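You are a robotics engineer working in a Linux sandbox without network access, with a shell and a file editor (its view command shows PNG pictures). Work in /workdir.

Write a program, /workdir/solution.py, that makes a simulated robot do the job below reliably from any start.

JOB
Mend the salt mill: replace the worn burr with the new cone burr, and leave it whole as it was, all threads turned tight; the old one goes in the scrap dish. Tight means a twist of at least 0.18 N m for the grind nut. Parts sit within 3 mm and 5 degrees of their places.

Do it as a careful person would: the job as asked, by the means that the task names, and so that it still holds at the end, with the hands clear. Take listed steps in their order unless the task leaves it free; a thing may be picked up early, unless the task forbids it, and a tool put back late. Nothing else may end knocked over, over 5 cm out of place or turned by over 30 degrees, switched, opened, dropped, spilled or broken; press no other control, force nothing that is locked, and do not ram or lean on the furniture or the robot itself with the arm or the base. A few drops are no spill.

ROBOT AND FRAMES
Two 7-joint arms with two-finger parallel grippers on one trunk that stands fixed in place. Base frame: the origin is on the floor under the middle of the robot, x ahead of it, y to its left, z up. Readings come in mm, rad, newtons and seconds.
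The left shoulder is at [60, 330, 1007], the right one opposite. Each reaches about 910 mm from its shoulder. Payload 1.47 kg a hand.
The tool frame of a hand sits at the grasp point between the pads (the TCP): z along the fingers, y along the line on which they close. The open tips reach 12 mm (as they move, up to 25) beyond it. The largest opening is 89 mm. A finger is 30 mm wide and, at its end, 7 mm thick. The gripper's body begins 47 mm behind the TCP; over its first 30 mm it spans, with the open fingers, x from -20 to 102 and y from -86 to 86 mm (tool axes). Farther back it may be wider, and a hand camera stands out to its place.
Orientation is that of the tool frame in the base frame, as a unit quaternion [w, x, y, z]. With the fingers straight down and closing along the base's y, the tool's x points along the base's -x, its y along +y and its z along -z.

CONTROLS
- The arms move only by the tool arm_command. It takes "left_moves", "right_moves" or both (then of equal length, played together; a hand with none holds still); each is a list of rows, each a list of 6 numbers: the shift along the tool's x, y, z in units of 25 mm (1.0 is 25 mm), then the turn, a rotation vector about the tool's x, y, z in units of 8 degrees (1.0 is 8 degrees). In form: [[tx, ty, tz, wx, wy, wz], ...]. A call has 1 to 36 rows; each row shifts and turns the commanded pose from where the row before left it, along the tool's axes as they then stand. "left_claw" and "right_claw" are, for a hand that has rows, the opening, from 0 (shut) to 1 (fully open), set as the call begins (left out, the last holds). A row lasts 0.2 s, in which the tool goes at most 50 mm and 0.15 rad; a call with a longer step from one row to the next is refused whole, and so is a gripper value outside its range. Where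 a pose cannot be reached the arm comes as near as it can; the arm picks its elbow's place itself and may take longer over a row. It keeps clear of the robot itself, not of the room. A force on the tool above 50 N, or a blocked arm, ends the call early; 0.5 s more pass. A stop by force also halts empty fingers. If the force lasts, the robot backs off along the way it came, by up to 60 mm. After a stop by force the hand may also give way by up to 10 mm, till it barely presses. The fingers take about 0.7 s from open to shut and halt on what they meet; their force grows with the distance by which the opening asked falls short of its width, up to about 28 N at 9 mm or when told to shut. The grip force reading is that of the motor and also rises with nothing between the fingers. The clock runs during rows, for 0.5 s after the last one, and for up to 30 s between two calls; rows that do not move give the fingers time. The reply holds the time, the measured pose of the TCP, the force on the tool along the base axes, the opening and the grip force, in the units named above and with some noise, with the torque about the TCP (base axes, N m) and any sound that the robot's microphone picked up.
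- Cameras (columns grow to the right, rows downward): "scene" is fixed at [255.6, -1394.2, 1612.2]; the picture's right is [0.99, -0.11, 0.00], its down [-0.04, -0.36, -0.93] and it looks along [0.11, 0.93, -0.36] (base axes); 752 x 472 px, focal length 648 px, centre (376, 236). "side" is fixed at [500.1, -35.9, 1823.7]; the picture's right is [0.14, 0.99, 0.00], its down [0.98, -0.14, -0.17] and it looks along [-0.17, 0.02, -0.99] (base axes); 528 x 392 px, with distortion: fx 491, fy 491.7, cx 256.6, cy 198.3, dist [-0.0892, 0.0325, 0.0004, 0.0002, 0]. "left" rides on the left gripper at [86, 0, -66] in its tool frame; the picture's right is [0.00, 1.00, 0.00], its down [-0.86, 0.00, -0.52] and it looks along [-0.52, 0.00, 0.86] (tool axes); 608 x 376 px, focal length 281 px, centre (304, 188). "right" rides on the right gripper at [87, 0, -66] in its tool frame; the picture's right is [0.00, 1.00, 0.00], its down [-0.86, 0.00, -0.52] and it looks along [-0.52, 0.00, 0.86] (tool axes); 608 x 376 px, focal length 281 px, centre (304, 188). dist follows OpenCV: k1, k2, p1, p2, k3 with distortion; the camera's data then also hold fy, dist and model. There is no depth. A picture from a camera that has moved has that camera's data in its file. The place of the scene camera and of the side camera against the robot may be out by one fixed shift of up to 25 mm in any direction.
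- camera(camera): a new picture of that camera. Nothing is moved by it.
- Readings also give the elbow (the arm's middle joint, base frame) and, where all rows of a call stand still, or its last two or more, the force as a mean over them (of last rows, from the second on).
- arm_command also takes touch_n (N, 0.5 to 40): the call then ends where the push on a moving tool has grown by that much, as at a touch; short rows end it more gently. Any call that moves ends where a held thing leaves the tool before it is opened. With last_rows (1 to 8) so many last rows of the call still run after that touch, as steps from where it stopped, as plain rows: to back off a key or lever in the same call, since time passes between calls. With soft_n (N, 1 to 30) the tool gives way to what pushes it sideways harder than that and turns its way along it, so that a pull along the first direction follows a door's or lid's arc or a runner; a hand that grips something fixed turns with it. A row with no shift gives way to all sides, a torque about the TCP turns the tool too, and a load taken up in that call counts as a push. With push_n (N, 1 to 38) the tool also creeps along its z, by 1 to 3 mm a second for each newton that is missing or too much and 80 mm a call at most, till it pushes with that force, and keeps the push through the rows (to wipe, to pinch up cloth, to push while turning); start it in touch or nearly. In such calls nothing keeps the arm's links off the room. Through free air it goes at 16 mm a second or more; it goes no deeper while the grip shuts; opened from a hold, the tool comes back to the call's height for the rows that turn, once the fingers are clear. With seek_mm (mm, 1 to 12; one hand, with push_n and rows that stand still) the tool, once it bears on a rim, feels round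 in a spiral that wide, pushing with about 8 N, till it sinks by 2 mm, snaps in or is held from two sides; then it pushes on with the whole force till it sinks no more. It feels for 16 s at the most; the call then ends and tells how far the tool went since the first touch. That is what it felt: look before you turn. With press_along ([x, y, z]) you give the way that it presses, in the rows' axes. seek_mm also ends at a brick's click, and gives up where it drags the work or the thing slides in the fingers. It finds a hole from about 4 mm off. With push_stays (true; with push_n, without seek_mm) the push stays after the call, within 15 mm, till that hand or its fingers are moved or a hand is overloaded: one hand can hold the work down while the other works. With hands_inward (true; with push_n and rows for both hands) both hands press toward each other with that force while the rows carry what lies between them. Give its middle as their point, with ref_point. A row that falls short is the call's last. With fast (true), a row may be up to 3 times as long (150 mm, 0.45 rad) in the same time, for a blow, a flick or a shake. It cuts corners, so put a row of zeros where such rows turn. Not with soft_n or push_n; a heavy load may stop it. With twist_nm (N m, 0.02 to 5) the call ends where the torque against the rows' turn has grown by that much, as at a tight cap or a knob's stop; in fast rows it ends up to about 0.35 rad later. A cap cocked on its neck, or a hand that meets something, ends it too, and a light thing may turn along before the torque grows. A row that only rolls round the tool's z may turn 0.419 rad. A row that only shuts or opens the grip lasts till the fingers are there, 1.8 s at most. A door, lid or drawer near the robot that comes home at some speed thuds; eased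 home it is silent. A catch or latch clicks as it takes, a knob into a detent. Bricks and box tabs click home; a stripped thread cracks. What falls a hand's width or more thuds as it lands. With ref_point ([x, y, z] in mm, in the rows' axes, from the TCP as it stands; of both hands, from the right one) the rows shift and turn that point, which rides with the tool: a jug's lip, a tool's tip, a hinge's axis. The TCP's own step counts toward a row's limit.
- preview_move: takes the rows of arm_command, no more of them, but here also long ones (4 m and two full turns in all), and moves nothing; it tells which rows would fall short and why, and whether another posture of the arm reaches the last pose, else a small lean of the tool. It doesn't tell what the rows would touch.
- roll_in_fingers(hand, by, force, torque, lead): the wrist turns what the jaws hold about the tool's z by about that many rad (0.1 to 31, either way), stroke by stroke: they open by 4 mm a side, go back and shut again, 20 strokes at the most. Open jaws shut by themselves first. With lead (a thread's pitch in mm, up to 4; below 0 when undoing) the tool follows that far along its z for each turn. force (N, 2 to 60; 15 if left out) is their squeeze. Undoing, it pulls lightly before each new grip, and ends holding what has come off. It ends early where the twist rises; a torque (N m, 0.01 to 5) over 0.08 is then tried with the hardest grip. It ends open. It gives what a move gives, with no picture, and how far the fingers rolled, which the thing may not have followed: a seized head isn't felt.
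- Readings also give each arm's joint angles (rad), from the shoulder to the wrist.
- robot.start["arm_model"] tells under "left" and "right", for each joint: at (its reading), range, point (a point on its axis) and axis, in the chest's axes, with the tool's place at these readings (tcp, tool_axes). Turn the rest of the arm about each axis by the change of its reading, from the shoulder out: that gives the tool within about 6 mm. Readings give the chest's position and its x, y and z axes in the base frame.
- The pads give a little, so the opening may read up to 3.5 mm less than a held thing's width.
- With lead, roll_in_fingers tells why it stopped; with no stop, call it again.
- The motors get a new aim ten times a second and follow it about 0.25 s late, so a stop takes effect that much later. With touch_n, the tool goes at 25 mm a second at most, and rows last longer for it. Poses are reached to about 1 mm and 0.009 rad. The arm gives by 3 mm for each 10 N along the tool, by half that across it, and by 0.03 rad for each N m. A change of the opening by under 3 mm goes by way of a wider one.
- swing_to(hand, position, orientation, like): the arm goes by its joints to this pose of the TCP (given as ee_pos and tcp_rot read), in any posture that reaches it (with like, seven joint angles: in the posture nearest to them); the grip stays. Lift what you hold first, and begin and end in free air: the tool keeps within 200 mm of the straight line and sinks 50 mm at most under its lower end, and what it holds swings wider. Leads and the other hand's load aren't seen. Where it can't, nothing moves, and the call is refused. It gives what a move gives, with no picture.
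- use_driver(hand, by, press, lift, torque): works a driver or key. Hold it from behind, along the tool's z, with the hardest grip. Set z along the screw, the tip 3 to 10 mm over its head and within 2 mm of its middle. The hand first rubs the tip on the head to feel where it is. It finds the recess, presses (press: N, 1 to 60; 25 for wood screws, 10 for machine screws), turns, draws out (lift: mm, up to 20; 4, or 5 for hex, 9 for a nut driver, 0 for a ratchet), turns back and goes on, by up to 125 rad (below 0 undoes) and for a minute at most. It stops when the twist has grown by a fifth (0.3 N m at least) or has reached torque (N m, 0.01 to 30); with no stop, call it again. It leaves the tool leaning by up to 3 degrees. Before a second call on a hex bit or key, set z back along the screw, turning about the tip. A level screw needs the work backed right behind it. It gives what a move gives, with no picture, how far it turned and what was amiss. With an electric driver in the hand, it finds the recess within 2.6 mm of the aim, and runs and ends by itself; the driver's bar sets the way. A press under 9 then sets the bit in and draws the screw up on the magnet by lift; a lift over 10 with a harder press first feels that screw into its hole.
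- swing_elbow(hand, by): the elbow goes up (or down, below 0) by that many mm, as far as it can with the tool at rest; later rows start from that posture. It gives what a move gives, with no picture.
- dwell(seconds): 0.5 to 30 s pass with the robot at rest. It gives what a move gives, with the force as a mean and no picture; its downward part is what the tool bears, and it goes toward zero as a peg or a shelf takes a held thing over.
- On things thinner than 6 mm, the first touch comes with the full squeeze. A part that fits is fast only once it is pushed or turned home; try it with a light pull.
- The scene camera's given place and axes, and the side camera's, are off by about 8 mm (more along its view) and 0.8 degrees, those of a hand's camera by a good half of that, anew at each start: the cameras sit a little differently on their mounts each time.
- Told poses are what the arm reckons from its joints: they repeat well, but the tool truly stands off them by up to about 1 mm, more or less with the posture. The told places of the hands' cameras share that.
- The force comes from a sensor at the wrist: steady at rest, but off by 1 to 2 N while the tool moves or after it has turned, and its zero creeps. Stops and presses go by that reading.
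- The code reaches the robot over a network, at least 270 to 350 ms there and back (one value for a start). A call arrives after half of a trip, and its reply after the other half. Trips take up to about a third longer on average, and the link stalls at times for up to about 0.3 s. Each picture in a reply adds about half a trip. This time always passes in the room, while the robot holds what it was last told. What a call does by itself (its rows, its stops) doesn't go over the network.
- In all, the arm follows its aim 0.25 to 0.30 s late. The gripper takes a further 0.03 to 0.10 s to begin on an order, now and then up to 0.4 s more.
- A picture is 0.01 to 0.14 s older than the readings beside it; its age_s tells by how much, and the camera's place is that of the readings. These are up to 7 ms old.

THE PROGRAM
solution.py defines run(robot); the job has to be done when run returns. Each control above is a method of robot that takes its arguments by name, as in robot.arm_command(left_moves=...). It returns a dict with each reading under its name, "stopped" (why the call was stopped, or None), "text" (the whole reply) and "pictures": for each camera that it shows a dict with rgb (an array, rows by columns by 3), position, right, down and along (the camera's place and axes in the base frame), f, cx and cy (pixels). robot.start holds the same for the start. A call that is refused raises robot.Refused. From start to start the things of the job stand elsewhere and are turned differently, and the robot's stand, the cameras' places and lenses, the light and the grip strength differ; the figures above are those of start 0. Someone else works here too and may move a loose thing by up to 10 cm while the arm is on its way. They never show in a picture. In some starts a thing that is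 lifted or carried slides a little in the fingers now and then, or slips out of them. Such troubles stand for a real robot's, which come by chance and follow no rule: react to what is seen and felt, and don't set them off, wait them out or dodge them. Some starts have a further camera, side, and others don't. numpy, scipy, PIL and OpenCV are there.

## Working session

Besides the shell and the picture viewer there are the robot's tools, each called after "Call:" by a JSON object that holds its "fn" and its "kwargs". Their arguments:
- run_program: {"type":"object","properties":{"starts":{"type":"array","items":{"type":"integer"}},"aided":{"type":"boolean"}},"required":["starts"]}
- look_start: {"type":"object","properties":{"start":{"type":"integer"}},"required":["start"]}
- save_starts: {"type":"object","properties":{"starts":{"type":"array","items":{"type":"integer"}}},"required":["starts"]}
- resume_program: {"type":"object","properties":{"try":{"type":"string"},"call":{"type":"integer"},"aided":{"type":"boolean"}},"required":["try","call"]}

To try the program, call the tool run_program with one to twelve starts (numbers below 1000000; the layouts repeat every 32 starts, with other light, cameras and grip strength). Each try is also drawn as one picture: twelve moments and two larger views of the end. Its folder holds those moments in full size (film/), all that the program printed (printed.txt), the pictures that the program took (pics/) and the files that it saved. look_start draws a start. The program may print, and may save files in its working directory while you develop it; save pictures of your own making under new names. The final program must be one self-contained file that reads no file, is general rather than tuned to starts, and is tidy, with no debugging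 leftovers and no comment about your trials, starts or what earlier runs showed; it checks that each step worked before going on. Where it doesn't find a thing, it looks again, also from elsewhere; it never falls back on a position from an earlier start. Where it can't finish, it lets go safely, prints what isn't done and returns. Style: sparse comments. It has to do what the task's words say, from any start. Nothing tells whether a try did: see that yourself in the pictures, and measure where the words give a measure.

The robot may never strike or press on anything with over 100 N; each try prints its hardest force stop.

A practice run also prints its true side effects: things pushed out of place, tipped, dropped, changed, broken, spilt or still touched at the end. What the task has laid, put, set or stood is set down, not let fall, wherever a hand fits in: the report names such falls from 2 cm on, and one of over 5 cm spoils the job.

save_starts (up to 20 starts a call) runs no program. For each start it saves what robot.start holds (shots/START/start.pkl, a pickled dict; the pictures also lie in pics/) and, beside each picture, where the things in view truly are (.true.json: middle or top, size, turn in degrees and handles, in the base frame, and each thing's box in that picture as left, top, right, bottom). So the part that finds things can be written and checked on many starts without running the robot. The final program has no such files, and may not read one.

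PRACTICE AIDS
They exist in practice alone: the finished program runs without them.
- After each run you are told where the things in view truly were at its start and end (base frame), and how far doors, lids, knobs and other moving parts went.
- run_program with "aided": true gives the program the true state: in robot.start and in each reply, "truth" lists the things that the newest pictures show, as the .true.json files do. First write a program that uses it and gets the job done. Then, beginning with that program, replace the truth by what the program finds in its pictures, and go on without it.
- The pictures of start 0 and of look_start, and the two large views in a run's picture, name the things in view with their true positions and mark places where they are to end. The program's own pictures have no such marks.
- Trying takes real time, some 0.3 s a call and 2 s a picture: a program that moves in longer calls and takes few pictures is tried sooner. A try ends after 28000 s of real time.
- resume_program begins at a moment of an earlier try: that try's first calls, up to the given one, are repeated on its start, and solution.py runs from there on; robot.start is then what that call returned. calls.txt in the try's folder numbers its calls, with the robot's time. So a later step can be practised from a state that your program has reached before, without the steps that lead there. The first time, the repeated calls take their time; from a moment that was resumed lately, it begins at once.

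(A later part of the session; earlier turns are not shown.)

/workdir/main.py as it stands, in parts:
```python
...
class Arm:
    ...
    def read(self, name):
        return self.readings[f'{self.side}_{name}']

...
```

```bash
cd /workdir && sed -n 450,880p main.py
```

```text
            if self.slack(pos, tipped) >= 0:
                break
        return tipped

    def send(self, rows, width=None, **options):
        options[f'{self.side}_moves'] = [[float(value) for value in row] for row in rows]
        if width is not None:
            options[f'{self.side}_claw'] = float(np.clip(width / OPEN, 0, 1))
        reply = self.robot.arm_command(**options)
        self.readings.update(reply)
        if reply['stopped']:
            self.sync()
        if self.load and ('left the tool' in (reply['stopped'] or '') or not self.grips(self.load)):
            raise Dropped
        return reply

    def go(self, pos=None, yaw=None, pitch=None, width=None, step=35.0, wait=0, rest=0, loaded=False, **options):
        """Moves in a straight line, between rows of standing still. In free air a small miss is made up next time."""
        pos = self.goal if pos is None else np.array(pos, float)
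        start = np.array([self.yaw, self.pitch])
        angles = np.array([self.yaw if yaw is None else yaw, self.pitch if pitch is None else pitch])
        distance = np.linalg.norm(pos - self.aim)
        rolling = distance < 2 and angles[1] == 0 == self.pitch and self.slack(pos, tool_axes(0)) > 0
        count = int(np.ceil(max(distance / step, np.linalg.norm(angles - start) / (22 if rolling else 7), 1)))
        rows, origin = [STILL] * wait, self.aim
        for t in np.arange(1, count + 1) / count:
            place = origin + t * (pos - origin)
            axes = self.leaned(place, tool_axes(*start + t * (angles - start)))
            turn = Rotation.from_matrix(self.aim_axes.T @ axes).as_rotvec()
            limit = 0.41 if rolling and np.linalg.norm(turn[:2]) < 1e-4 else 0.145
            pieces = int(np.linalg.norm(turn) / limit) + 1
            for _ in range(pieces):
                rows.append([*self.aim_axes.T @ (place - self.aim) / pieces / 25, *np.degrees(turn) / pieces / 8])
                self.aim_axes = self.aim_axes @ Rotation.from_rotvec(turn / pieces).as_matrix()
            self.aim, self.aim_axes = place, axes
        rows += [STILL] * rest
        self.goal, (self.yaw, self.pitch) = pos, angles
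        for first in range(0, len(rows), 36):
            reply = self.send(rows[first:first + 36], width, **options)
            if reply['stopped']:
                if 'left the tool' in reply['stopped']:
                    return self.go(pos, *angles, width, step, **options)
                if not options:
                    raise Stuck(f'the {self.side} arm was stopped on its way')
                return reply
        if not loaded and not options:
            miss, twist = self.pos - self.aim, Rotation.from_matrix(self.aim_axes.T @ self.axes).as_rotvec()
            gain = 1.0 if np.linalg.norm(miss) > 2.5 else 0.6
            self.aim = self.aim + gain * miss
            self.aim_axes = self.aim_axes @ Rotation.from_rotvec(gain * twist).as_matrix()
        return reply

    def settle(self):
        for _ in range(3):
            if np.linalg.norm(self.pos - self.goal) > 0.5:
                self.go(rest=1)

    def grip(self, width):
        self.send([STILL], width)

    def grips(self, part):
        return -6 < self.read('grip_width') - 2 * part.radius < 3

    def push(self, force, rows=6):
        reply = self.send([STILL] * rows, push_n=force)
        self.sync()
        self.aim = self.aim - 0.72 * max(self.read('contact_force')[2], 0) * UP
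        return reply

    def comes_loose(self, lift):
        """Whether what is gripped follows a light pull; if not, the hand goes back."""
        self.go(rest=2, loaded=True)
        before, bearing = self.pos[2], self.read('mean force')[2]
        self.go(self.goal + lift * UP, rest=3, loaded=True)
        if bearing - self.read('mean force')[2] < 2.5 and self.pos[2] - before > 0.55 * lift:
            return True
        self.go(self.goal - lift * UP, loaded=True)
        return False

    def square_elbow(self):
        """Brings the elbow into the plane of shoulder and hand, away from the other arm."""
        bearing = np.radians(self.bearing(self.pos))
        like = [bearing - 0.1, 0.25, 0.1, 1.35, 0.0, 1.55, bearing - np.radians(self.yaw) - np.pi]
        try:
            self.readings.update(self.robot.swing_to(hand=self.side, position=self.read('ee_pos'),
                                                     orientation=self.read('tcp_rot'), like=[float(q) for q in like]))
        except self.robot.Refused:
            return
        self.sync()


class Job:
    def __init__(self, robot):
        self.robot, self.readings = robot, dict(robot.start)
        self.holder, self.hand = Arm(robot, 'left', self.readings), Arm(robot, 'right', self.readings)
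        self.mount = np.zeros(6)
        self.mill = self.dish = self.lettering = self.cap_yaw = None
        self.spots = self.room = self.clutter = None
        self.stack, self.loose = [WORN, NUT, CAP], {}
        self.in_hand = None
        self.holding = False
        self.undone = 0.0

    # Looking

    def look(self):
        reply = self.robot.camera(camera='right')
        self.readings.update(reply)
        hand = self.hand
        return View(reply['pictures']['right'], hand.pos, hand.axes, hand.read('grip_width'), self.mount)

    def pause(self, seconds):
        self.readings.update(self.robot.dwell(seconds=seconds))

    def sweep(self, x):
        """Pictures along the counter, with the fingers shut to hide little."""
        for y in (100, -100, -300):
            self.travel(at((x, y), 250), min(0, self.hand.bearing((x, y)) - 25), width=0)
            yield self.look()

    def look_round(self, xy):
        """Pictures of a place from above and then from several sides."""
        for shift, turn in (((0, 0), 0), ((0, -80), 0), ((-70, 70), 60), ((-70, -20), -70), ((-110, 0), 130)):
            self.travel(at(xy[:2] + shift, self.cruise + 15), WORK_YAW + turn)
            yield self.look()

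    def look_from_two_sides(self, place, yaw=WORK_YAW, height=None):
        """Two pictures at right angles; the place is asked for anew before each."""
        for side in sorted((yaw + 45, yaw - 45), key=lambda side: abs(side - self.hand.yaw)):
            self.travel(at(place(), height or self.cruise), side)
            yield self.look()

    def look_closely(self, part, pose, yaw):
        """Two pictures of a part from as low as there is room for, both aslant to its axis."""
        if on_its_side(pose):
            yaw += (angle_of(pose.axis) - yaw + 45) % 90 - 45
        rating, heights = self.judge(part, pose.middle), np.arange(2 * part.radius + 50, CRUISE, 20)
        roomy = (h for h in heights if min(rating(at(pose.middle, h), yaw + side, 0) for side in (45, -45)) > 0)
        self.hand.grip(2 * part.radius + 22)
        return list(self.look_from_two_sides(lambda: pose.middle, yaw, next(roomy, CRUISE)))

    def survey(self):
        self.park_holder()
        views, misses, centre = [], [], (620, -100)
        for x in (450, 550, 380, 500):
            views += self.sweep(x)
            self.mill = find_mill(views, centre, (280, 420), misses)
            if self.mill is not None:
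                if self.calibrate(views):
                    break
                misses.append(self.mill)
        else:
            raise Stuck('the mill was not found')
        for x in (None, 550, 380):
            views += self.sweep(x) if x else []
            self.dish = find_dish(views, centre, (300, 460))
            spot, score = max((view.fit(face(NEW), at(centre, NEW.height / 2), (240, 380)) for view in views
                               if view.eye[2] > COUNTER + 280), key=lambda found: found[1])
            if self.dish is not None and score > SURE:
                break
        else:
            raise Stuck('the scrap dish or the new burr was not found')
        self.loose[NEW] = on_counter(NEW, spot)
        self.spots, self.room, self.clutter = map_counter(views, centre, self.things())

    def calibrate(self, views):
        """Works out how the camera sits from pictures of the cap's top, and adds these to the views."""
        top, rim, new, pixels = at(self.mill, self.top_height(CAP)), arc(CAP.profile[-1][1], count=48), [], []
        for yaw, ahead, aside, height in ((-95, 20, 0, 225), (-95, -10, 45, 190), (-188, -20, -80, 255),
                                          (-188, 0, 0, 185), (-275, -10, -45, 195), (-275, 40, 40, 250)):
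            self.travel(at(top, height) - ahead * heading(yaw) + aside * heading(yaw + 90), yaw, width=OPEN)
            view = self.look()
            spot, score = view.fit_in_depth(rim, top, 36, np.arange(-12, 13, 4))
            if score > SURE:
                new.append(view)
                pixels.append(view.project(spot))
        if len(new) < 4:
            return False
        for _ in range(2):
            self.mount[:], top, misfit = calibrate(new, pixels, top)
            pixels = [view.project(view.fit(rim, top, 3)[0]) for view in new]
        self.mill = top[:2]
        views += new
        return misfit < 1.5

    def top_height(self, part):
        return NUT_HOME if part is NUT and not self.undone else part.rest + part.height

    def sight_mill(self, view, half):
        """Where a picture shows the mill near its known place, or None."""
        if CAP in self.stack:
            edges = arc(CAP.profile[-1][1], self.top_height(CAP), count=48)
        else:
            toward = view.eye[:2] - self.mill
            edges = np.vstack([arc(*edge, np.arctan2(toward[1], toward[0]), 1.75, 30) for edge in RING_EDGES])
        spot, score = view.fit(edges, at(self.mill), half)
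        return spot[:2] if score > LIKELY else None

    def mill_in_place(self):
        spot = self.sight_mill(self.look(), 8)
        return spot is not None and apart(spot, self.mill) < 3.5

    def centre_on_mill(self):
        """Crosses two lines of sight to the mill's axis; where it has gone, looks round for it."""
        for _ in range(4):
            views, spots = [], []
            for view in self.look_from_two_sides(lambda: self.mill):
                spot = self.sight_mill(view, 22)
                if spot is not None:
                    self.mill = spot
                    views.append(view)
                    spots.append(spot)
            if len(spots) == 2 and apart(*spots) < 4:
                across = [np.cross(at(spot) - view.eye, UP)[:2] for view, spot in zip(views, spots)]
                self.mill = np.linalg.solve(across, np.sum(np.multiply(across, spots), 1))
                return views
            if len(spots) < 2 and not self.holding:
                self.pause(2)
                found = find_mill(list(self.look_round(self.mill)), self.mill, 150)
                self.mill = self.mill if found is None else found
        raise Stuck('the mill was lost from sight')

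    def height_on_mill(self, part):
        """How high two new pictures show the part's top on the mill's axis, or None."""
        views, rim = self.centre_on_mill(), arc(part.profile[-1][1], count=48)
        levels = part.rest + part.height + np.arange(-10, 30, 0.25)
        scores = np.mean([[view.fit(rim, at(self.mill, level), 0.5)[1] for level in levels] for view in views], 0)
        return levels[scores.argmax()] if scores.max() > LIKELY else None

    def sight(self, part, view, pose, half, least=LIKELY):
        """The pose of a part as a picture shows it near a known one, or None."""
        if upright(pose) or part is CAP and not on_its_side(pose):
            middle, score = view.fit(face(part), pose.middle, half)
            return Pose(middle, pose.axis) if score > least else None
        return pose if view.fit(outline(part, pose.axis, view.eye - pose.middle), pose.middle, 4)[1] > TRACE else None

    def shows_other_end(self, part, view, pose):
        """Whether a close picture shows a standing part the other way up than was thought.

        The cap is told by its lettering, which also gives the yaw at which it will read as it did on the mill.
        """
        if on_its_side(pose):
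            return False
        if part is CAP:
            alike = likeness(self.lettering, view.lettering(pose.middle))
            self.cap_yaw = self.hand.yaw + alike.argmax()
            return upright(pose) != (alike.max() > 0.35)
        return upright(pose) and not upright(recognise([view], part, pose.middle, 6, [UP, -UP])[0])

    def examine(self, part, xy):
        """The pose of a part near a place on the counter, whichever way it lies; or None."""
        yaw = self.yaw_along(xy, self.mill - xy[:2], 110) if apart(xy, self.mill) < 120 else WORK_YAW
        axes, known = resting_axes(part), self.loose[part]
        sense_known = on_its_side(known) and apart(xy, known.middle) < 15
        if sense_known:
            axes = [axis for axis in axes if axis @ known.axis > -0.5]
        views = list(self.look_from_two_sides(lambda: xy, yaw))
        pose, score = recognise(views, part, xy, 8, [UP])
        if score < SURE:
            pose, score = recognise(views, part, xy, 20, axes)
        others = self.things(but=[part])
        crowded = np.any(apart(others, pose.middle) < np.minimum(others[:, 2] + 5, 55))
        if score < (LIKELY if crowded else TRACE):
            return None
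        if score < SURE or not upright(pose) or apart(pose.middle, known.middle) > 10:
            views = self.look_closely(part, pose, yaw)
            pose, score = recognise(views, part, pose.middle, 10, axes)
        if part is CAP and on_its_side(pose) and not sense_known:
            pose = closed_end_first(views, pose)
        if part is not CAP and (share(views, rusty, pose.middle + rings([4, 8])) > 0.5) != (part is WORN):
            return None
        return pose if score > FAINT else None

    def find(self, part):
        """Looks for a loose part where it was last, then round there, then all along the counter."""
        last = self.loose[part].middle
        pose, views, tried = self.examine(part, last), [], [last]
        search = chain(self.sweep(450), self.look_round(last), self.sweep(560))
        while pose is None:
            more = list(islice(search, 3))
            if not more:
                raise Stuck(f'the {part.name} was not found on the counter')
            views += more
            gone = [other for other, known in self.loose.items()
                    if other is part or not any(self.sight(other, view, known, 6) for view in views)]
            strays = find_strays(views, self.spots, self.room, self.things(but=gone), part)
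            for spot in islice((spot for spot in strays if apart(tried, spot).min() > 15), 4):
                tried.append(spot)
                pose = self.examine(part, spot)
                if pose:
                    break
        self.loose[part] = pose
        return pose

    # Planning

    def things(self, but=()):
        """The job's things as upright cylinders."""
        top = (CAP.radius, self.top_height(CAP)) if CAP in self.stack else (NUT.radius, NUT.rest + NUT.height)
        things = [(*self.mill, MILL_RADIUS, RING_TOP), (*self.mill, *top), (*self.dish, DISH_RADIUS, DISH_HEIGHT)]
        for part, pose in self.loose.items():
            radius = np.hypot(part.radius, part.height / 2) if on_its_side(pose) else part.radius
            things += [(*pose.middle[:2], radius, 2 * depth(part, pose.axis))] * (part not in but)
        return np.array(things)

    def judge(self, part, xy):
        """A rating of the hand's poses at a part there: over 0 where it has room and reach."""
        points = hand_points(2 * part.radius + 22)
        obstacles = np.vstack([self.things(but=[part]), self.clutter])
        obstacles = obstacles[apart(obstacles, xy) < max(330, apart(self.mill, xy) + 1)]

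        def rating(tcp, yaw, pitch):
            axes = tool_axes(yaw, pitch)
            slack, outward = self.hand.slack(tcp, axes), axes[:, 2] @ heading(self.hand.bearing(tcp))
            # A bent arm whose tool points far outward has a straight wrist, where its joints flip over.
            if slack < 5 or slack > 60 and outward > 0.45:
                return -np.inf
            gap = clearance(points @ axes.T + tcp, obstacles) - 2
            return min(gap, 18) * (4 if gap < 0 else 1 - 0.001 * abs(yaw - WORK_YAW))
        return rating

    def yaw_along(self, xy, direction, margin):
        """The yaw that heads nearest to a direction at a place, within a margin of the wrist's stops."""
        bearing = self.hand.bearing(xy)
        return bearing - np.clip((bearing - angle_of(direction)) % 360, margin, 360 - margin)

    def yaws(self, xy, along=None):
        """The yaws that the wrist allows at a place; or the one of them that heads along a direction."""
        if along is None:
            return self.hand.bearing(xy) - np.arange(30, 331, 10)
        yaw = self.yaw_along(xy, along, 20)
        return [yaw] if yaw == self.yaw_along(xy, along, 0) else []

    def turning_grasps(self, part, pose, rating):
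        """Rating, yaw, pitch and turn of the grasps with room to give a part a quarter turn toward upright."""
        grasps = []
        for along, (pitch, turn) in zip((pose.axis, -pose.axis) if on_its_side(pose) else [None], TURNS):
            for yaw in self.yaws(pose.middle, along):
                tcp = grasp(part, pose, yaw, pitch, turn)
                turned = pose.middle + tool_axes(yaw, pitch + turn) @ tool_axes(yaw, pitch).T @ (tcp - pose.middle)
                grasps.append((min(rating(tcp, yaw, pitch), rating(turned, yaw, pitch + turn)), yaw, pitch, turn))
        return [choice for choice in grasps if choice[0] > 0]

    def best_grasp(self, part, pose, erect):
        """The yaw and pitch to pick a part with, and the turn that is to follow."""
        rating = self.judge(part, pose.middle)
        grasps = self.turning_grasps(part, pose, rating) if erect and not upright(pose) else []
        if not grasps:
            ways = (pose.axis, -pose.axis) if on_its_side(pose) else [None]
            grasps = [(rating(grasp(part, pose, yaw, pitch), yaw, pitch) - lean_cost(pitch), yaw, pitch, 0)
                      for along in ways for yaw in self.yaws(pose.middle, along) for pitch in LEANS]
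        if max(grasps)[0] < -50:
            raise Stuck(f'the {part.name} cannot be reached')
        return max(grasps)[1:]

    def settings(self, xy, height, pitches):
        """Rating, yaw and pitch of the ways to put the carried part down at a place; best first."""
        rating = self.judge(self.hand.load, xy)
        return sorted(((rating(self.carrying_pose(xy, height, yaw, pitch), yaw, pitch)
                        - lean_cost(pitch - self.hand.pitch), yaw, pitch)
                       for yaw in self.yaws(xy) for pitch in pitches), reverse=True)

    def free_spot(self, part):
        """A roomy place within easy reach, away from the holding arm, and the yaw to put the carried part there."""
        spots, room = self.spots[::4, ::4].reshape(-1, 3), self.room[::4, ::4].ravel()
        things = self.things(but=[part])
        gap = (apart(spots[:, None], things) - things[:, 2]).min(1)
        aside = self.mill[1] - spots[:, 1] - 70
        worth = np.minimum(np.minimum(gap, aside) - part.radius, 55) + np.minimum(room - part.radius, 90)
        usable = (np.minimum(gap, room) > part.radius + 20) & ((aside > part.radius + 20) | (not self.holding))
        for spot in spots[usable][np.argsort((0.1 * apart(spots, self.mill) - worth)[usable])]:
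            if self.hand.slack(spot + CRUISE * UP, tool_axes(0)) > 15:
                for rating, yaw, pitch in self.settings(spot, 0, [self.hand.pitch]):
                    pose = on_counter(part, spot, tool_axes(yaw, pitch) @ self.in_hand.axis)
                    if rating > 3 and (upright(pose) or any(
                            choice[0] > 6 for choice in self.turning_grasps(part, pose, self.judge(part, spot)))):
                        return spot[:2], yaw
                    if not on_its_side(pose):
                        break
        raise Stuck(f'there is no room to put the {part.name} down')

    # Moving

    @property
    def cruise(self):
        """A height at which a carried part clears the mill even if it has slid to the fingertips."""
        return max(CRUISE, NUT.rest + NUT.height + FINGERTIP + 2 * self.hand.load.radius) if self.hand.load else CRUISE

    def travel(self, pos, yaw, pitch=0.0, width=None):
        """Takes the working hand up, over everything on the counter, and down to a pose."""
        hand, level = self.hand, max(COUNTER + self.cruise, pos[2])
        if hand.goal[2] < level - 3:
            hand.go([*hand.goal[:2], level], step=25)
            if hand.pos[2] < COUNTER + CRUISE - 25:
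                raise Stuck('the right arm does not come up')
        hand.go([*pos[:2], level], yaw, pitch, width, step=30)
        if not hand.arrived:
            hand.square_elbow()
            hand.go([*pos[:2], level], yaw, pitch, step=30)
        if pos[2] < level:
            if not hand.arrived:
                raise Stuck('a place is out of reach')
            hand.go(pos, step=25)

    def park_holder(self):
        self.holder.go(at((330, 380), 260), 0, 0, OPEN)

    def holder_path(self, things):
        """The room that the holding hand has on its best way to the mill, that way's yaw, and its end."""
        points, ways = hand_points(OPEN), []
        for yaw in HOLD_YAW + np.arange(-36, 25, 12):
            place = at(self.mill, HOLD_HEIGHT) - 8 * heading(yaw)
            path = [points @ tool_axes(yaw, HOLD_PITCH).T + place - back * heading(yaw) for back in (0, 40, 80)]
            ways.append((clearance(np.vstack(path), things), yaw, place))
        return max(ways, key=lambda way: min(way[0], 10) - 0.05 * abs(way[1] - HOLD_YAW))

    def hold_mill(self):
        holder = self.holder
        for part, thing in zip(list(self.loose), self.things()[3:]):
            if self.holder_path(thing[None])[0] < 2:
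                self.pick(part)
                self.park(part)
        self.travel(at(self.mill, 250) - 40 * heading(self.hand.bearing(self.mill)), WORK_YAW, width=OPEN)
        self.hand.square_elbow()
        for _ in range(4):
            self.centre_on_mill()
            self.hand.go(yaw=WORK_YAW)
            _, yaw, place = self.holder_path(self.things()[2:])
            back = -heading(yaw)
            holder.go(at((place[0] - 110, max(place[1] + 120, 150)), 200), yaw, HOLD_PITCH, OPEN)
            self.holding = True
```

```bash
cd /workdir && sed -n 880,1301p main.py
```

```text
            self.holding = True
            holder.go(place + 130 * back + 50 * UP)
            holder.go(place + 75 * back)
            if self.mill_in_place():
                holder.go(place, step=15)
                holder.settle()
                if self.mill_in_place():
                    holder.grip(0)
                    if abs(holder.read('grip_width') - 55) < 4.5:
                        self.centre_on_mill()
                        return
            self.release_mill()
        raise Stuck('the mill could not be taken hold of')

    def release_mill(self):
        if self.holding:
            holder, back = self.holder, -heading(self.holder.yaw)
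            holder.grip(OPEN)
            holder.go(holder.goal + 75 * back, step=20)
            holder.go(holder.goal + 40 * back + 100 * UP)
            self.park_holder()
            self.holding = False

    def take(self, part, pose):
        """Shuts the fingers on a part; tells whether they have it."""
        self.hand.grip(0)
        if self.hand.grips(part):
            self.hand.load = part
            self.note_held(pose)
        return self.hand.load is part

    def note_held(self, pose):
        self.in_hand = Pose(self.hand.axes.T @ (pose.middle - self.hand.pos), self.hand.axes.T @ pose.axis)

    def held(self):
        return Pose(self.hand.pos + self.hand.axes @ self.in_hand.middle, self.hand.axes @ self.in_hand.axis)

    def underside(self):
        pose = self.held()
        return pose.middle[2] - depth(self.hand.load, pose.axis) - COUNTER

    def carrying_pose(self, xy, height, yaw, pitch=0.0):
        """The TCP that brings the underside of the carried part to a height over a place."""
        axes = tool_axes(yaw, pitch)
        return at(xy, height + depth(self.hand.load, axes @ self.in_hand.axis)) - axes @ self.in_hand.middle

    def let_go(self, part):
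        hand = self.hand
        hand.load = None
        hand.grip(2 * part.radius + 18)
        hand.go(hand.goal + (32 + part.height / 2) * UP, step=15)

    def check_grip(self):
        """Follows the carried part where it has slid in the fingers."""
        part, view, pose = self.hand.load, self.look(), self.held()
        edges = face(part) if upright(pose) else outline(part, pose.axis, view.eye - pose.middle)
        spot, score = view.fit(edges, pose.middle, 2)
        if score < LIKELY or apart(spot, pose.middle) > 1.2:
            fits = [view.fit(edges, pose.middle - drop * UP, 7) for drop in np.arange(-12, FINGERTIP - part.sink, 0.5)]
            spot, score = max(fits, key=lambda fit: fit[1] - 0.03 * apart(fit[0], pose.middle))
            if score > LIKELY:
                self.note_held(Pose(spot, pose.axis))
        return view

    def pick(self, part, erect=False):
        """Grips a loose part, with a fresh look at each stage of the approach; gives the turn that is to follow."""
        hand, width, pose = self.hand, 2 * part.radius + 22, None
        for _ in range(8):
            if pose is None:
                self.travel(at(self.loose[part].middle, CRUISE), hand.yaw, width=width)
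                pose = self.find(part)
            yaw, pitch, turn = self.best_grasp(part, pose, erect)
            looking = min(pitch, 0) if turn else pitch
            above = grasp(part, pose, yaw, looking) + (2 * depth(part, pose.axis) + 5) * UP
            above[2] = min(above[2], COUNTER + 2 * depth(part, pose.axis) + 33)
            if apart(hand.goal, above) < 3 and abs(hand.yaw - yaw) < 1:
                hand.go(above, yaw, looking, width)
            else:
                self.travel(above, yaw, looking, width)
            view = self.look()
            seen = self.sight(part, view, pose, 10)
            if seen and self.shows_other_end(part, view, seen):
                pose = self.loose[part] = Pose(pose.middle, -pose.axis)
                continue
            if seen and apart(seen.middle, pose.middle) < 6 and self.close_on(part, seen, yaw, pitch, turn):
                del self.loose[part]
                return turn
            hand.go(hand.goal + 45 * UP, width=width, step=15, wait=3)
            self.pause(2)
            pose = None
        raise Stuck(f'the {part.name} could not be picked up')

    def close_on(self, part, pose, yaw, pitch, turn):
        """Comes down over a part and takes it, unless something is in the way or it has gone."""
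        hand, tcp = self.hand, grasp(part, pose, yaw, pitch, turn)
        if pitch != hand.pitch:
            hand.go([*tcp[:2], hand.goal[2]], yaw, pitch)
        if hand.go(tcp, step=5, touch_n=4)['stopped'] and hand.pos[2] > tcp[2] + 2:
            return False
        hand.settle()
        again = self.sight(part, self.look(), pose, 7, TRACE) if upright(pose) else pose
        if not again or apart(again.middle, pose.middle) > 2.5 or not self.take(part, pose):
            return False
        gripped = self.sight(part, self.look(), pose, 4) if upright(pose) else None
        self.in_hand.middle[1] = hand.axes[:, 1] @ (gripped.middle - hand.pos) if gripped else 0
        return True

    def set_down(self, xy, floor, leeway=10):
        """Lowers the carried part and lets go of it, if it touches within the leeway of where the floor should be."""
        hand, part = self.hand, self.hand.load
        for height, step, force in ((14, 5, 4), (-12, 3, 2)):
            pos = self.carrying_pose(xy, floor + height, hand.yaw, hand.pitch)
            if hand.go(pos, step=step, touch_n=force)['stopped']:
                if self.underside() > floor + leeway:
                    self.check_grip()
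                if self.underside() <= floor + leeway:
                    self.loose[part] = on_counter(part, xy, self.held().axis)
                    self.let_go(part)
                    return True
                break
        hand.go(hand.goal + 30 * UP, step=10)
        return False

    def park(self, part):
        """Puts the carried part down. An early touch at a second place means that it hangs lower than was thought."""
        hand = self.hand
        for leeway in (10, 32, 32, 32):
            xy, yaw = self.free_spot(part)
            self.travel(self.carrying_pose(xy, 56, yaw, hand.pitch), yaw, hand.pitch)
            if self.set_down(xy, 0, leeway):
                return
            self.room = np.minimum(self.room, apart(self.spots, xy) - 20)
        raise Stuck(f'the {part.name} could not be set down')

    def turn_over(self, part, turn):
        """Turns the gripped part just over the counter, about the line on which the fingers close."""
        hand, xy = self.hand, self.held().middle
        hand.go(hand.goal + 20 * UP, step=10)
        hand.go(self.carrying_pose(xy, 20, hand.yaw, hand.pitch + turn), pitch=hand.pitch + turn)
        if not self.set_down(xy, 0, 32):
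            self.park(part)

    def fetch(self, part):
        """Ends with the part upright in an upright hand, after turning it or moving it to a better place if need be."""
        self.release_mill()
        self.centre_on_mill()
        for _ in range(10):
            turn = self.pick(part, erect=True)
            if turn:
                self.turn_over(part, turn)
            elif self.hand.pitch or not upright(self.held()):
                self.park(part)
            else:
                return
        raise Stuck(f'the {part.name} could not be stood upright')

    def recover(self):
        """Finds out where a part that slipped out has come to lie."""
        hand, part = self.hand, self.hand.load
        hand.load, fell_at = None, hand.pos
        self.travel(at(fell_at, CRUISE), hand.yaw, width=OPEN)
        self.pause(2)
        self.release_mill()
        self.stack = [other for other in self.stack if other is not part]
        if apart(fell_at, self.mill) < 15 and self.height_on_mill(part) is not None:
            self.stack.append(part)
            return
        self.loose[part] = on_counter(part, fell_at)
        if part is not WORN:
            self.find(part)

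    # The steps of the job

    def seated(self, part):
        return Pose(at(self.mill, self.top_height(part) - part.height / 2), UP)

    def grip_on_mill(self, part):
        self.travel(at(self.mill, CRUISE), WORK_YAW, width=2 * part.radius + 18)
        self.hand.go(grasp(part, self.seated(part), WORK_YAW, 0), step=15)
        self.hand.settle()
        if not self.take(part, self.seated(part)):
            raise Stuck(f'the {part.name} could not be gripped on the mill')

    def lift_off(self, part):
        hand = self.hand
        hand.go(hand.goal + 20 * UP, step=3, loaded=True)
        hand.go(at(hand.goal, self.cruise), step=12, loaded=True)
        self.stack.remove(part)

    def remove_cap(self):
        if CAP in self.stack:
            self.hold_mill()
            self.lettering = self.look().lettering(self.seated(CAP).middle)
            self.grip_on_mill(CAP)
            self.lift_off(CAP)
            self.park(CAP)

    def stroke(self, top, sense, **options):
        """Takes a new grip on the nut and turns it, following the thread; sense 1 undoes it."""
        hand = self.hand
        hand.go(at(self.mill, top + NUT.sink), WORK_YAW - sense * STROKE / 2, width=40, wait=2)
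        hand.grip(0)
        if not hand.grips(NUT):
            raise Stuck('the grind nut could not be gripped on the mill')
        rise = sense * THREAD_PITCH * STROKE / 360
        return hand.go(hand.goal + rise * UP, WORK_YAW + sense * STROKE / 2, loaded=True, **options)

    def remove_nut(self):
        if NUT not in self.stack:
            return
        if self.holding:
            self.centre_on_mill()
        else:
            self.hold_mill()
        self.travel(at(self.mill, NUT_HOME + NUT.sink + 12), WORK_YAW - STROKE / 2, width=40)
        for _ in range(26):
            self.stroke(NUT_HOME + THREAD_PITCH * min(self.undone, THREAD_TURNS), 1)
            self.undone += STROKE / 360
            if self.undone > THREAD_TURNS and self.hand.comes_loose(4.0):
                self.hand.load, self.in_hand = NUT, Pose((NUT.sink + NUT.height / 2) * UP, -UP)
                self.lift_off(NUT)
                self.park(NUT)
                return
        raise Stuck('the grind nut did not come off')

    def locate_dish(self):
        views = []
        for view in self.look_round(self.dish):
            views.append(view)
            found = find_dish(views, self.dish, 200)
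            if found is not None:
                self.dish = found
                return view
        raise Stuck('the scrap dish was lost from sight')

    def worn_burr_in_dish(self):
        spots = grid(at(self.dish, 20), 42, 2.0)[..., None, :] + rings([4, 8], count=6)
        return share([self.look()], rusty, spots).max() > 0.8

    def scrap_worn_burr(self):
        if WORN in self.stack:
            if self.holding:
                self.centre_on_mill()
            else:
                self.hold_mill()
            self.grip_on_mill(WORN)
            self.lift_off(WORN)
            self.release_mill()
        else:
            self.locate_dish()
            if self.worn_burr_in_dish():
                del self.loose[WORN]
                return
            self.pick(WORN)
        for _ in range(4):
            self.locate_dish()
            _, yaw, pitch = self.settings(self.dish, DISH_HEIGHT, LEANS)[0]
            self.travel(self.carrying_pose(self.dish, DISH_HEIGHT + 25, yaw, pitch), yaw, pitch)
            below = at(self.dish, DISH_FLOOR) + rings([30, 38])
            if share([self.look()], black, below) > 0.4 and self.set_down(self.dish, DISH_FLOOR):
                break
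            self.pause(2)
        else:
            raise Stuck('the worn burr could not be set down in the scrap dish')
        del self.loose[WORN]
        if not self.worn_burr_in_dish():
            raise Stuck('the worn burr is not seen in the scrap dish')

    def lower_onto_mill(self, part):
        """Sets the carried part on the mill, trying a little to each side while it rests on the rim."""
        hand = self.hand
        self.travel(at(self.mill, self.cruise), WORK_YAW)
        view = self.check_grip()
        yaw = self.yaw_along(self.mill, heading(self.cap_yaw), 20) if part is CAP else WORK_YAW
        for ahead, aside in ((0, 0), (1, 0), (-1, 0), (0, 1), (0, -1), (2, 0), (-2, 0), (1.5, 1.5), (-1.5, -1.5),
                             (1.5, -1.5), (-1.5, 1.5), (3, 0), (-3, 0), (4.5, 0), (-4.5, 0)):
            spot = self.sight_mill(view, 5)
            if spot is None or apart(spot, self.mill) > 3:
                self.centre_on_mill()
            xy = at(self.mill) + ahead * heading(yaw) + aside * heading(yaw + 90)
            hand.go(self.carrying_pose(xy, max(self.underside(), part.rim + 3), yaw), yaw)
            if not hand.go(self.carrying_pose(xy, part.rim + 3, yaw), step=5, touch_n=3)['stopped']:
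                hand.settle()
                hand.go(self.carrying_pose(xy, part.rest - 4, yaw), step=2.5, touch_n=2)
            hand.push(5)
            if self.underside() > part.rest + 1.5:
                self.check_grip()
            if self.underside() < part.rim - 3:
                self.mill = self.held().middle[:2]
                self.stack.append(part)
                return
            hand.go(hand.pos + 8 * UP, step=4)
            view = self.check_grip()
        raise Stuck(f'the {part.name} would not go onto the mill')

    def bring_to_mill(self, part):
        """Ends with the part gripped on the mill."""
        if part in self.stack:
            self.centre_on_mill()
            self.grip_on_mill(part)
        else:
            self.fetch(part)
            self.lower_onto_mill(part)

    def height_after_release(self, part):
        """Lets go of a part on the mill and gives how high it then lies; None if it has fallen off."""
        self.let_go(part)
        height = self.height_on_mill(part)
        if height is None:
            self.stack.remove(part)
            self.loose[part] = on_counter(part, self.mill)
        return height

    def place_on_mill(self, part):
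        """Brings a part onto the shaft, and sees that it lies as low as it should."""
        hand = self.hand
        for _ in range(3):
            self.bring_to_mill(part)
            for _ in range(4):
                if self.underside() > part.rest + 1.5:
                    hand.push(6, 8)
            hand.go(loaded=True)
            height = self.height_after_release(part)
            if height is not None and abs(height - part.rest - part.height) < 4.5:
                return
        raise Stuck(f'the {part.name} does not sit properly on the mill')

    def twist_home(self):
        """Turns the seated nut on in small steps until the fingers slip; gives the greatest twist felt."""
        hand, greatest = self.hand, 0.0

        def twist():
            return (hand.read('ft_torque')[2] - self.holder.read('ft_torque')[2]) / 2

        hand.go(at(self.mill, NUT_HOME + NUT.sink), WORK_YAW + 50, width=40, wait=2, rest=2)
        zero = twist()
        hand.grip(0)
        for _ in range(25):
            hand.go(yaw=hand.yaw - 4, loaded=True)
            felt = twist() - zero
            greatest = max(greatest, felt)
            if greatest > 0.38 or greatest > 0.26 and felt < greatest - 0.05:
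                break
        return greatest

    def tighten_nut(self):
        self.hold_mill()
        top = NUT.rest + NUT.height
        self.travel(at(self.mill, top + NUT.sink + 12), WORK_YAW + STROKE / 2, width=40)
        for _ in range(30):
            stopped = self.stroke(top, -1, twist_nm=0.15)['stopped']
            top = max(top - THREAD_PITCH * STROKE / 360, NUT_HOME)
            if stopped and top < NUT_HOME + 1 and self.twist_home() > 0.26:
                break
        else:
            raise Stuck('the grind nut did not come tight')
        self.let_go(NUT)
        height = self.height_on_mill(NUT)
        if height is None or height > NUT_HOME + 4.5:
            raise Stuck('the grind nut is not screwed right down')
        self.undone = 0.0

    def replace_cap(self):
        hand = self.hand
        for force in (18, 22, 26, 30):
            self.bring_to_mill(CAP)
            heard = hand.push(force, 8).get('heard')
            hand.go(loaded=True)
            fast = 'snap' in str(heard) or not hand.comes_loose(2.5)
            if not fast:
                hand.push(5)
            height = self.height_after_release(CAP)
            if fast and height is not None and height < self.top_height(CAP) + 1.8:
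                return
        raise Stuck('the cap did not snap on')

    def do(self, step):
        for _ in range(5):
            try:
                return step()
            except Dropped:
                self.recover()
        raise Stuck('parts keep slipping out of the fingers')

    def withdraw(self):
        """Puts down whatever is carried and takes both hands away."""
        hand = self.hand
        try:
            if hand.load and hand.load not in self.stack:
                self.park(hand.load)
        except Dropped:
            pass
        except Stuck:
            hand.load = None
            hand.go(at(hand.goal, FINGERTIP), step=5, touch_n=2)
        hand.load = None
        hand.grip(min(hand.read('grip_width') + 16, OPEN))
        self.travel(at((400, -350), 280), -100)
        self.release_mill()


def run(robot):
    job = Job(robot)
    steps = [('find the mill, the dish and the new burr', job.survey),
             ('take the cap off', job.remove_cap),
             ('unscrew the grind nut', job.remove_nut),
             ('put the worn burr in the scrap dish', job.scrap_worn_burr),
             ('fit the new burr', lambda: job.place_on_mill(NEW)),
             ('set the grind nut on', lambda: job.place_on_mill(NUT)),
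             ('tighten the grind nut', job.tighten_nut),
             ('put the cap back', job.replace_cap)]
    try:
        while steps:
            job.do(steps[0][1])
            steps.pop(0)
        print('The mill is mended.')
    except (Stuck, robot.Refused) as trouble:
        print(f'Stopped: {trouble}. Not done: ' + '; '.join(name for name, _ in steps) + '.')
    try:
        job.withdraw()
    except (Stuck, robot.Refused) as trouble:
        print(f'The hands could not be taken clear: {trouble}.')
```

```bash
cd /workdir && cp main.py main_v4.py && cp main.py solution.py && python -c "import ast;ast.parse(open('solution.py').read())" && python -m pyflakes solution.py 2>&1 | head
```

```text
python3.13: No module named pyflakes
```

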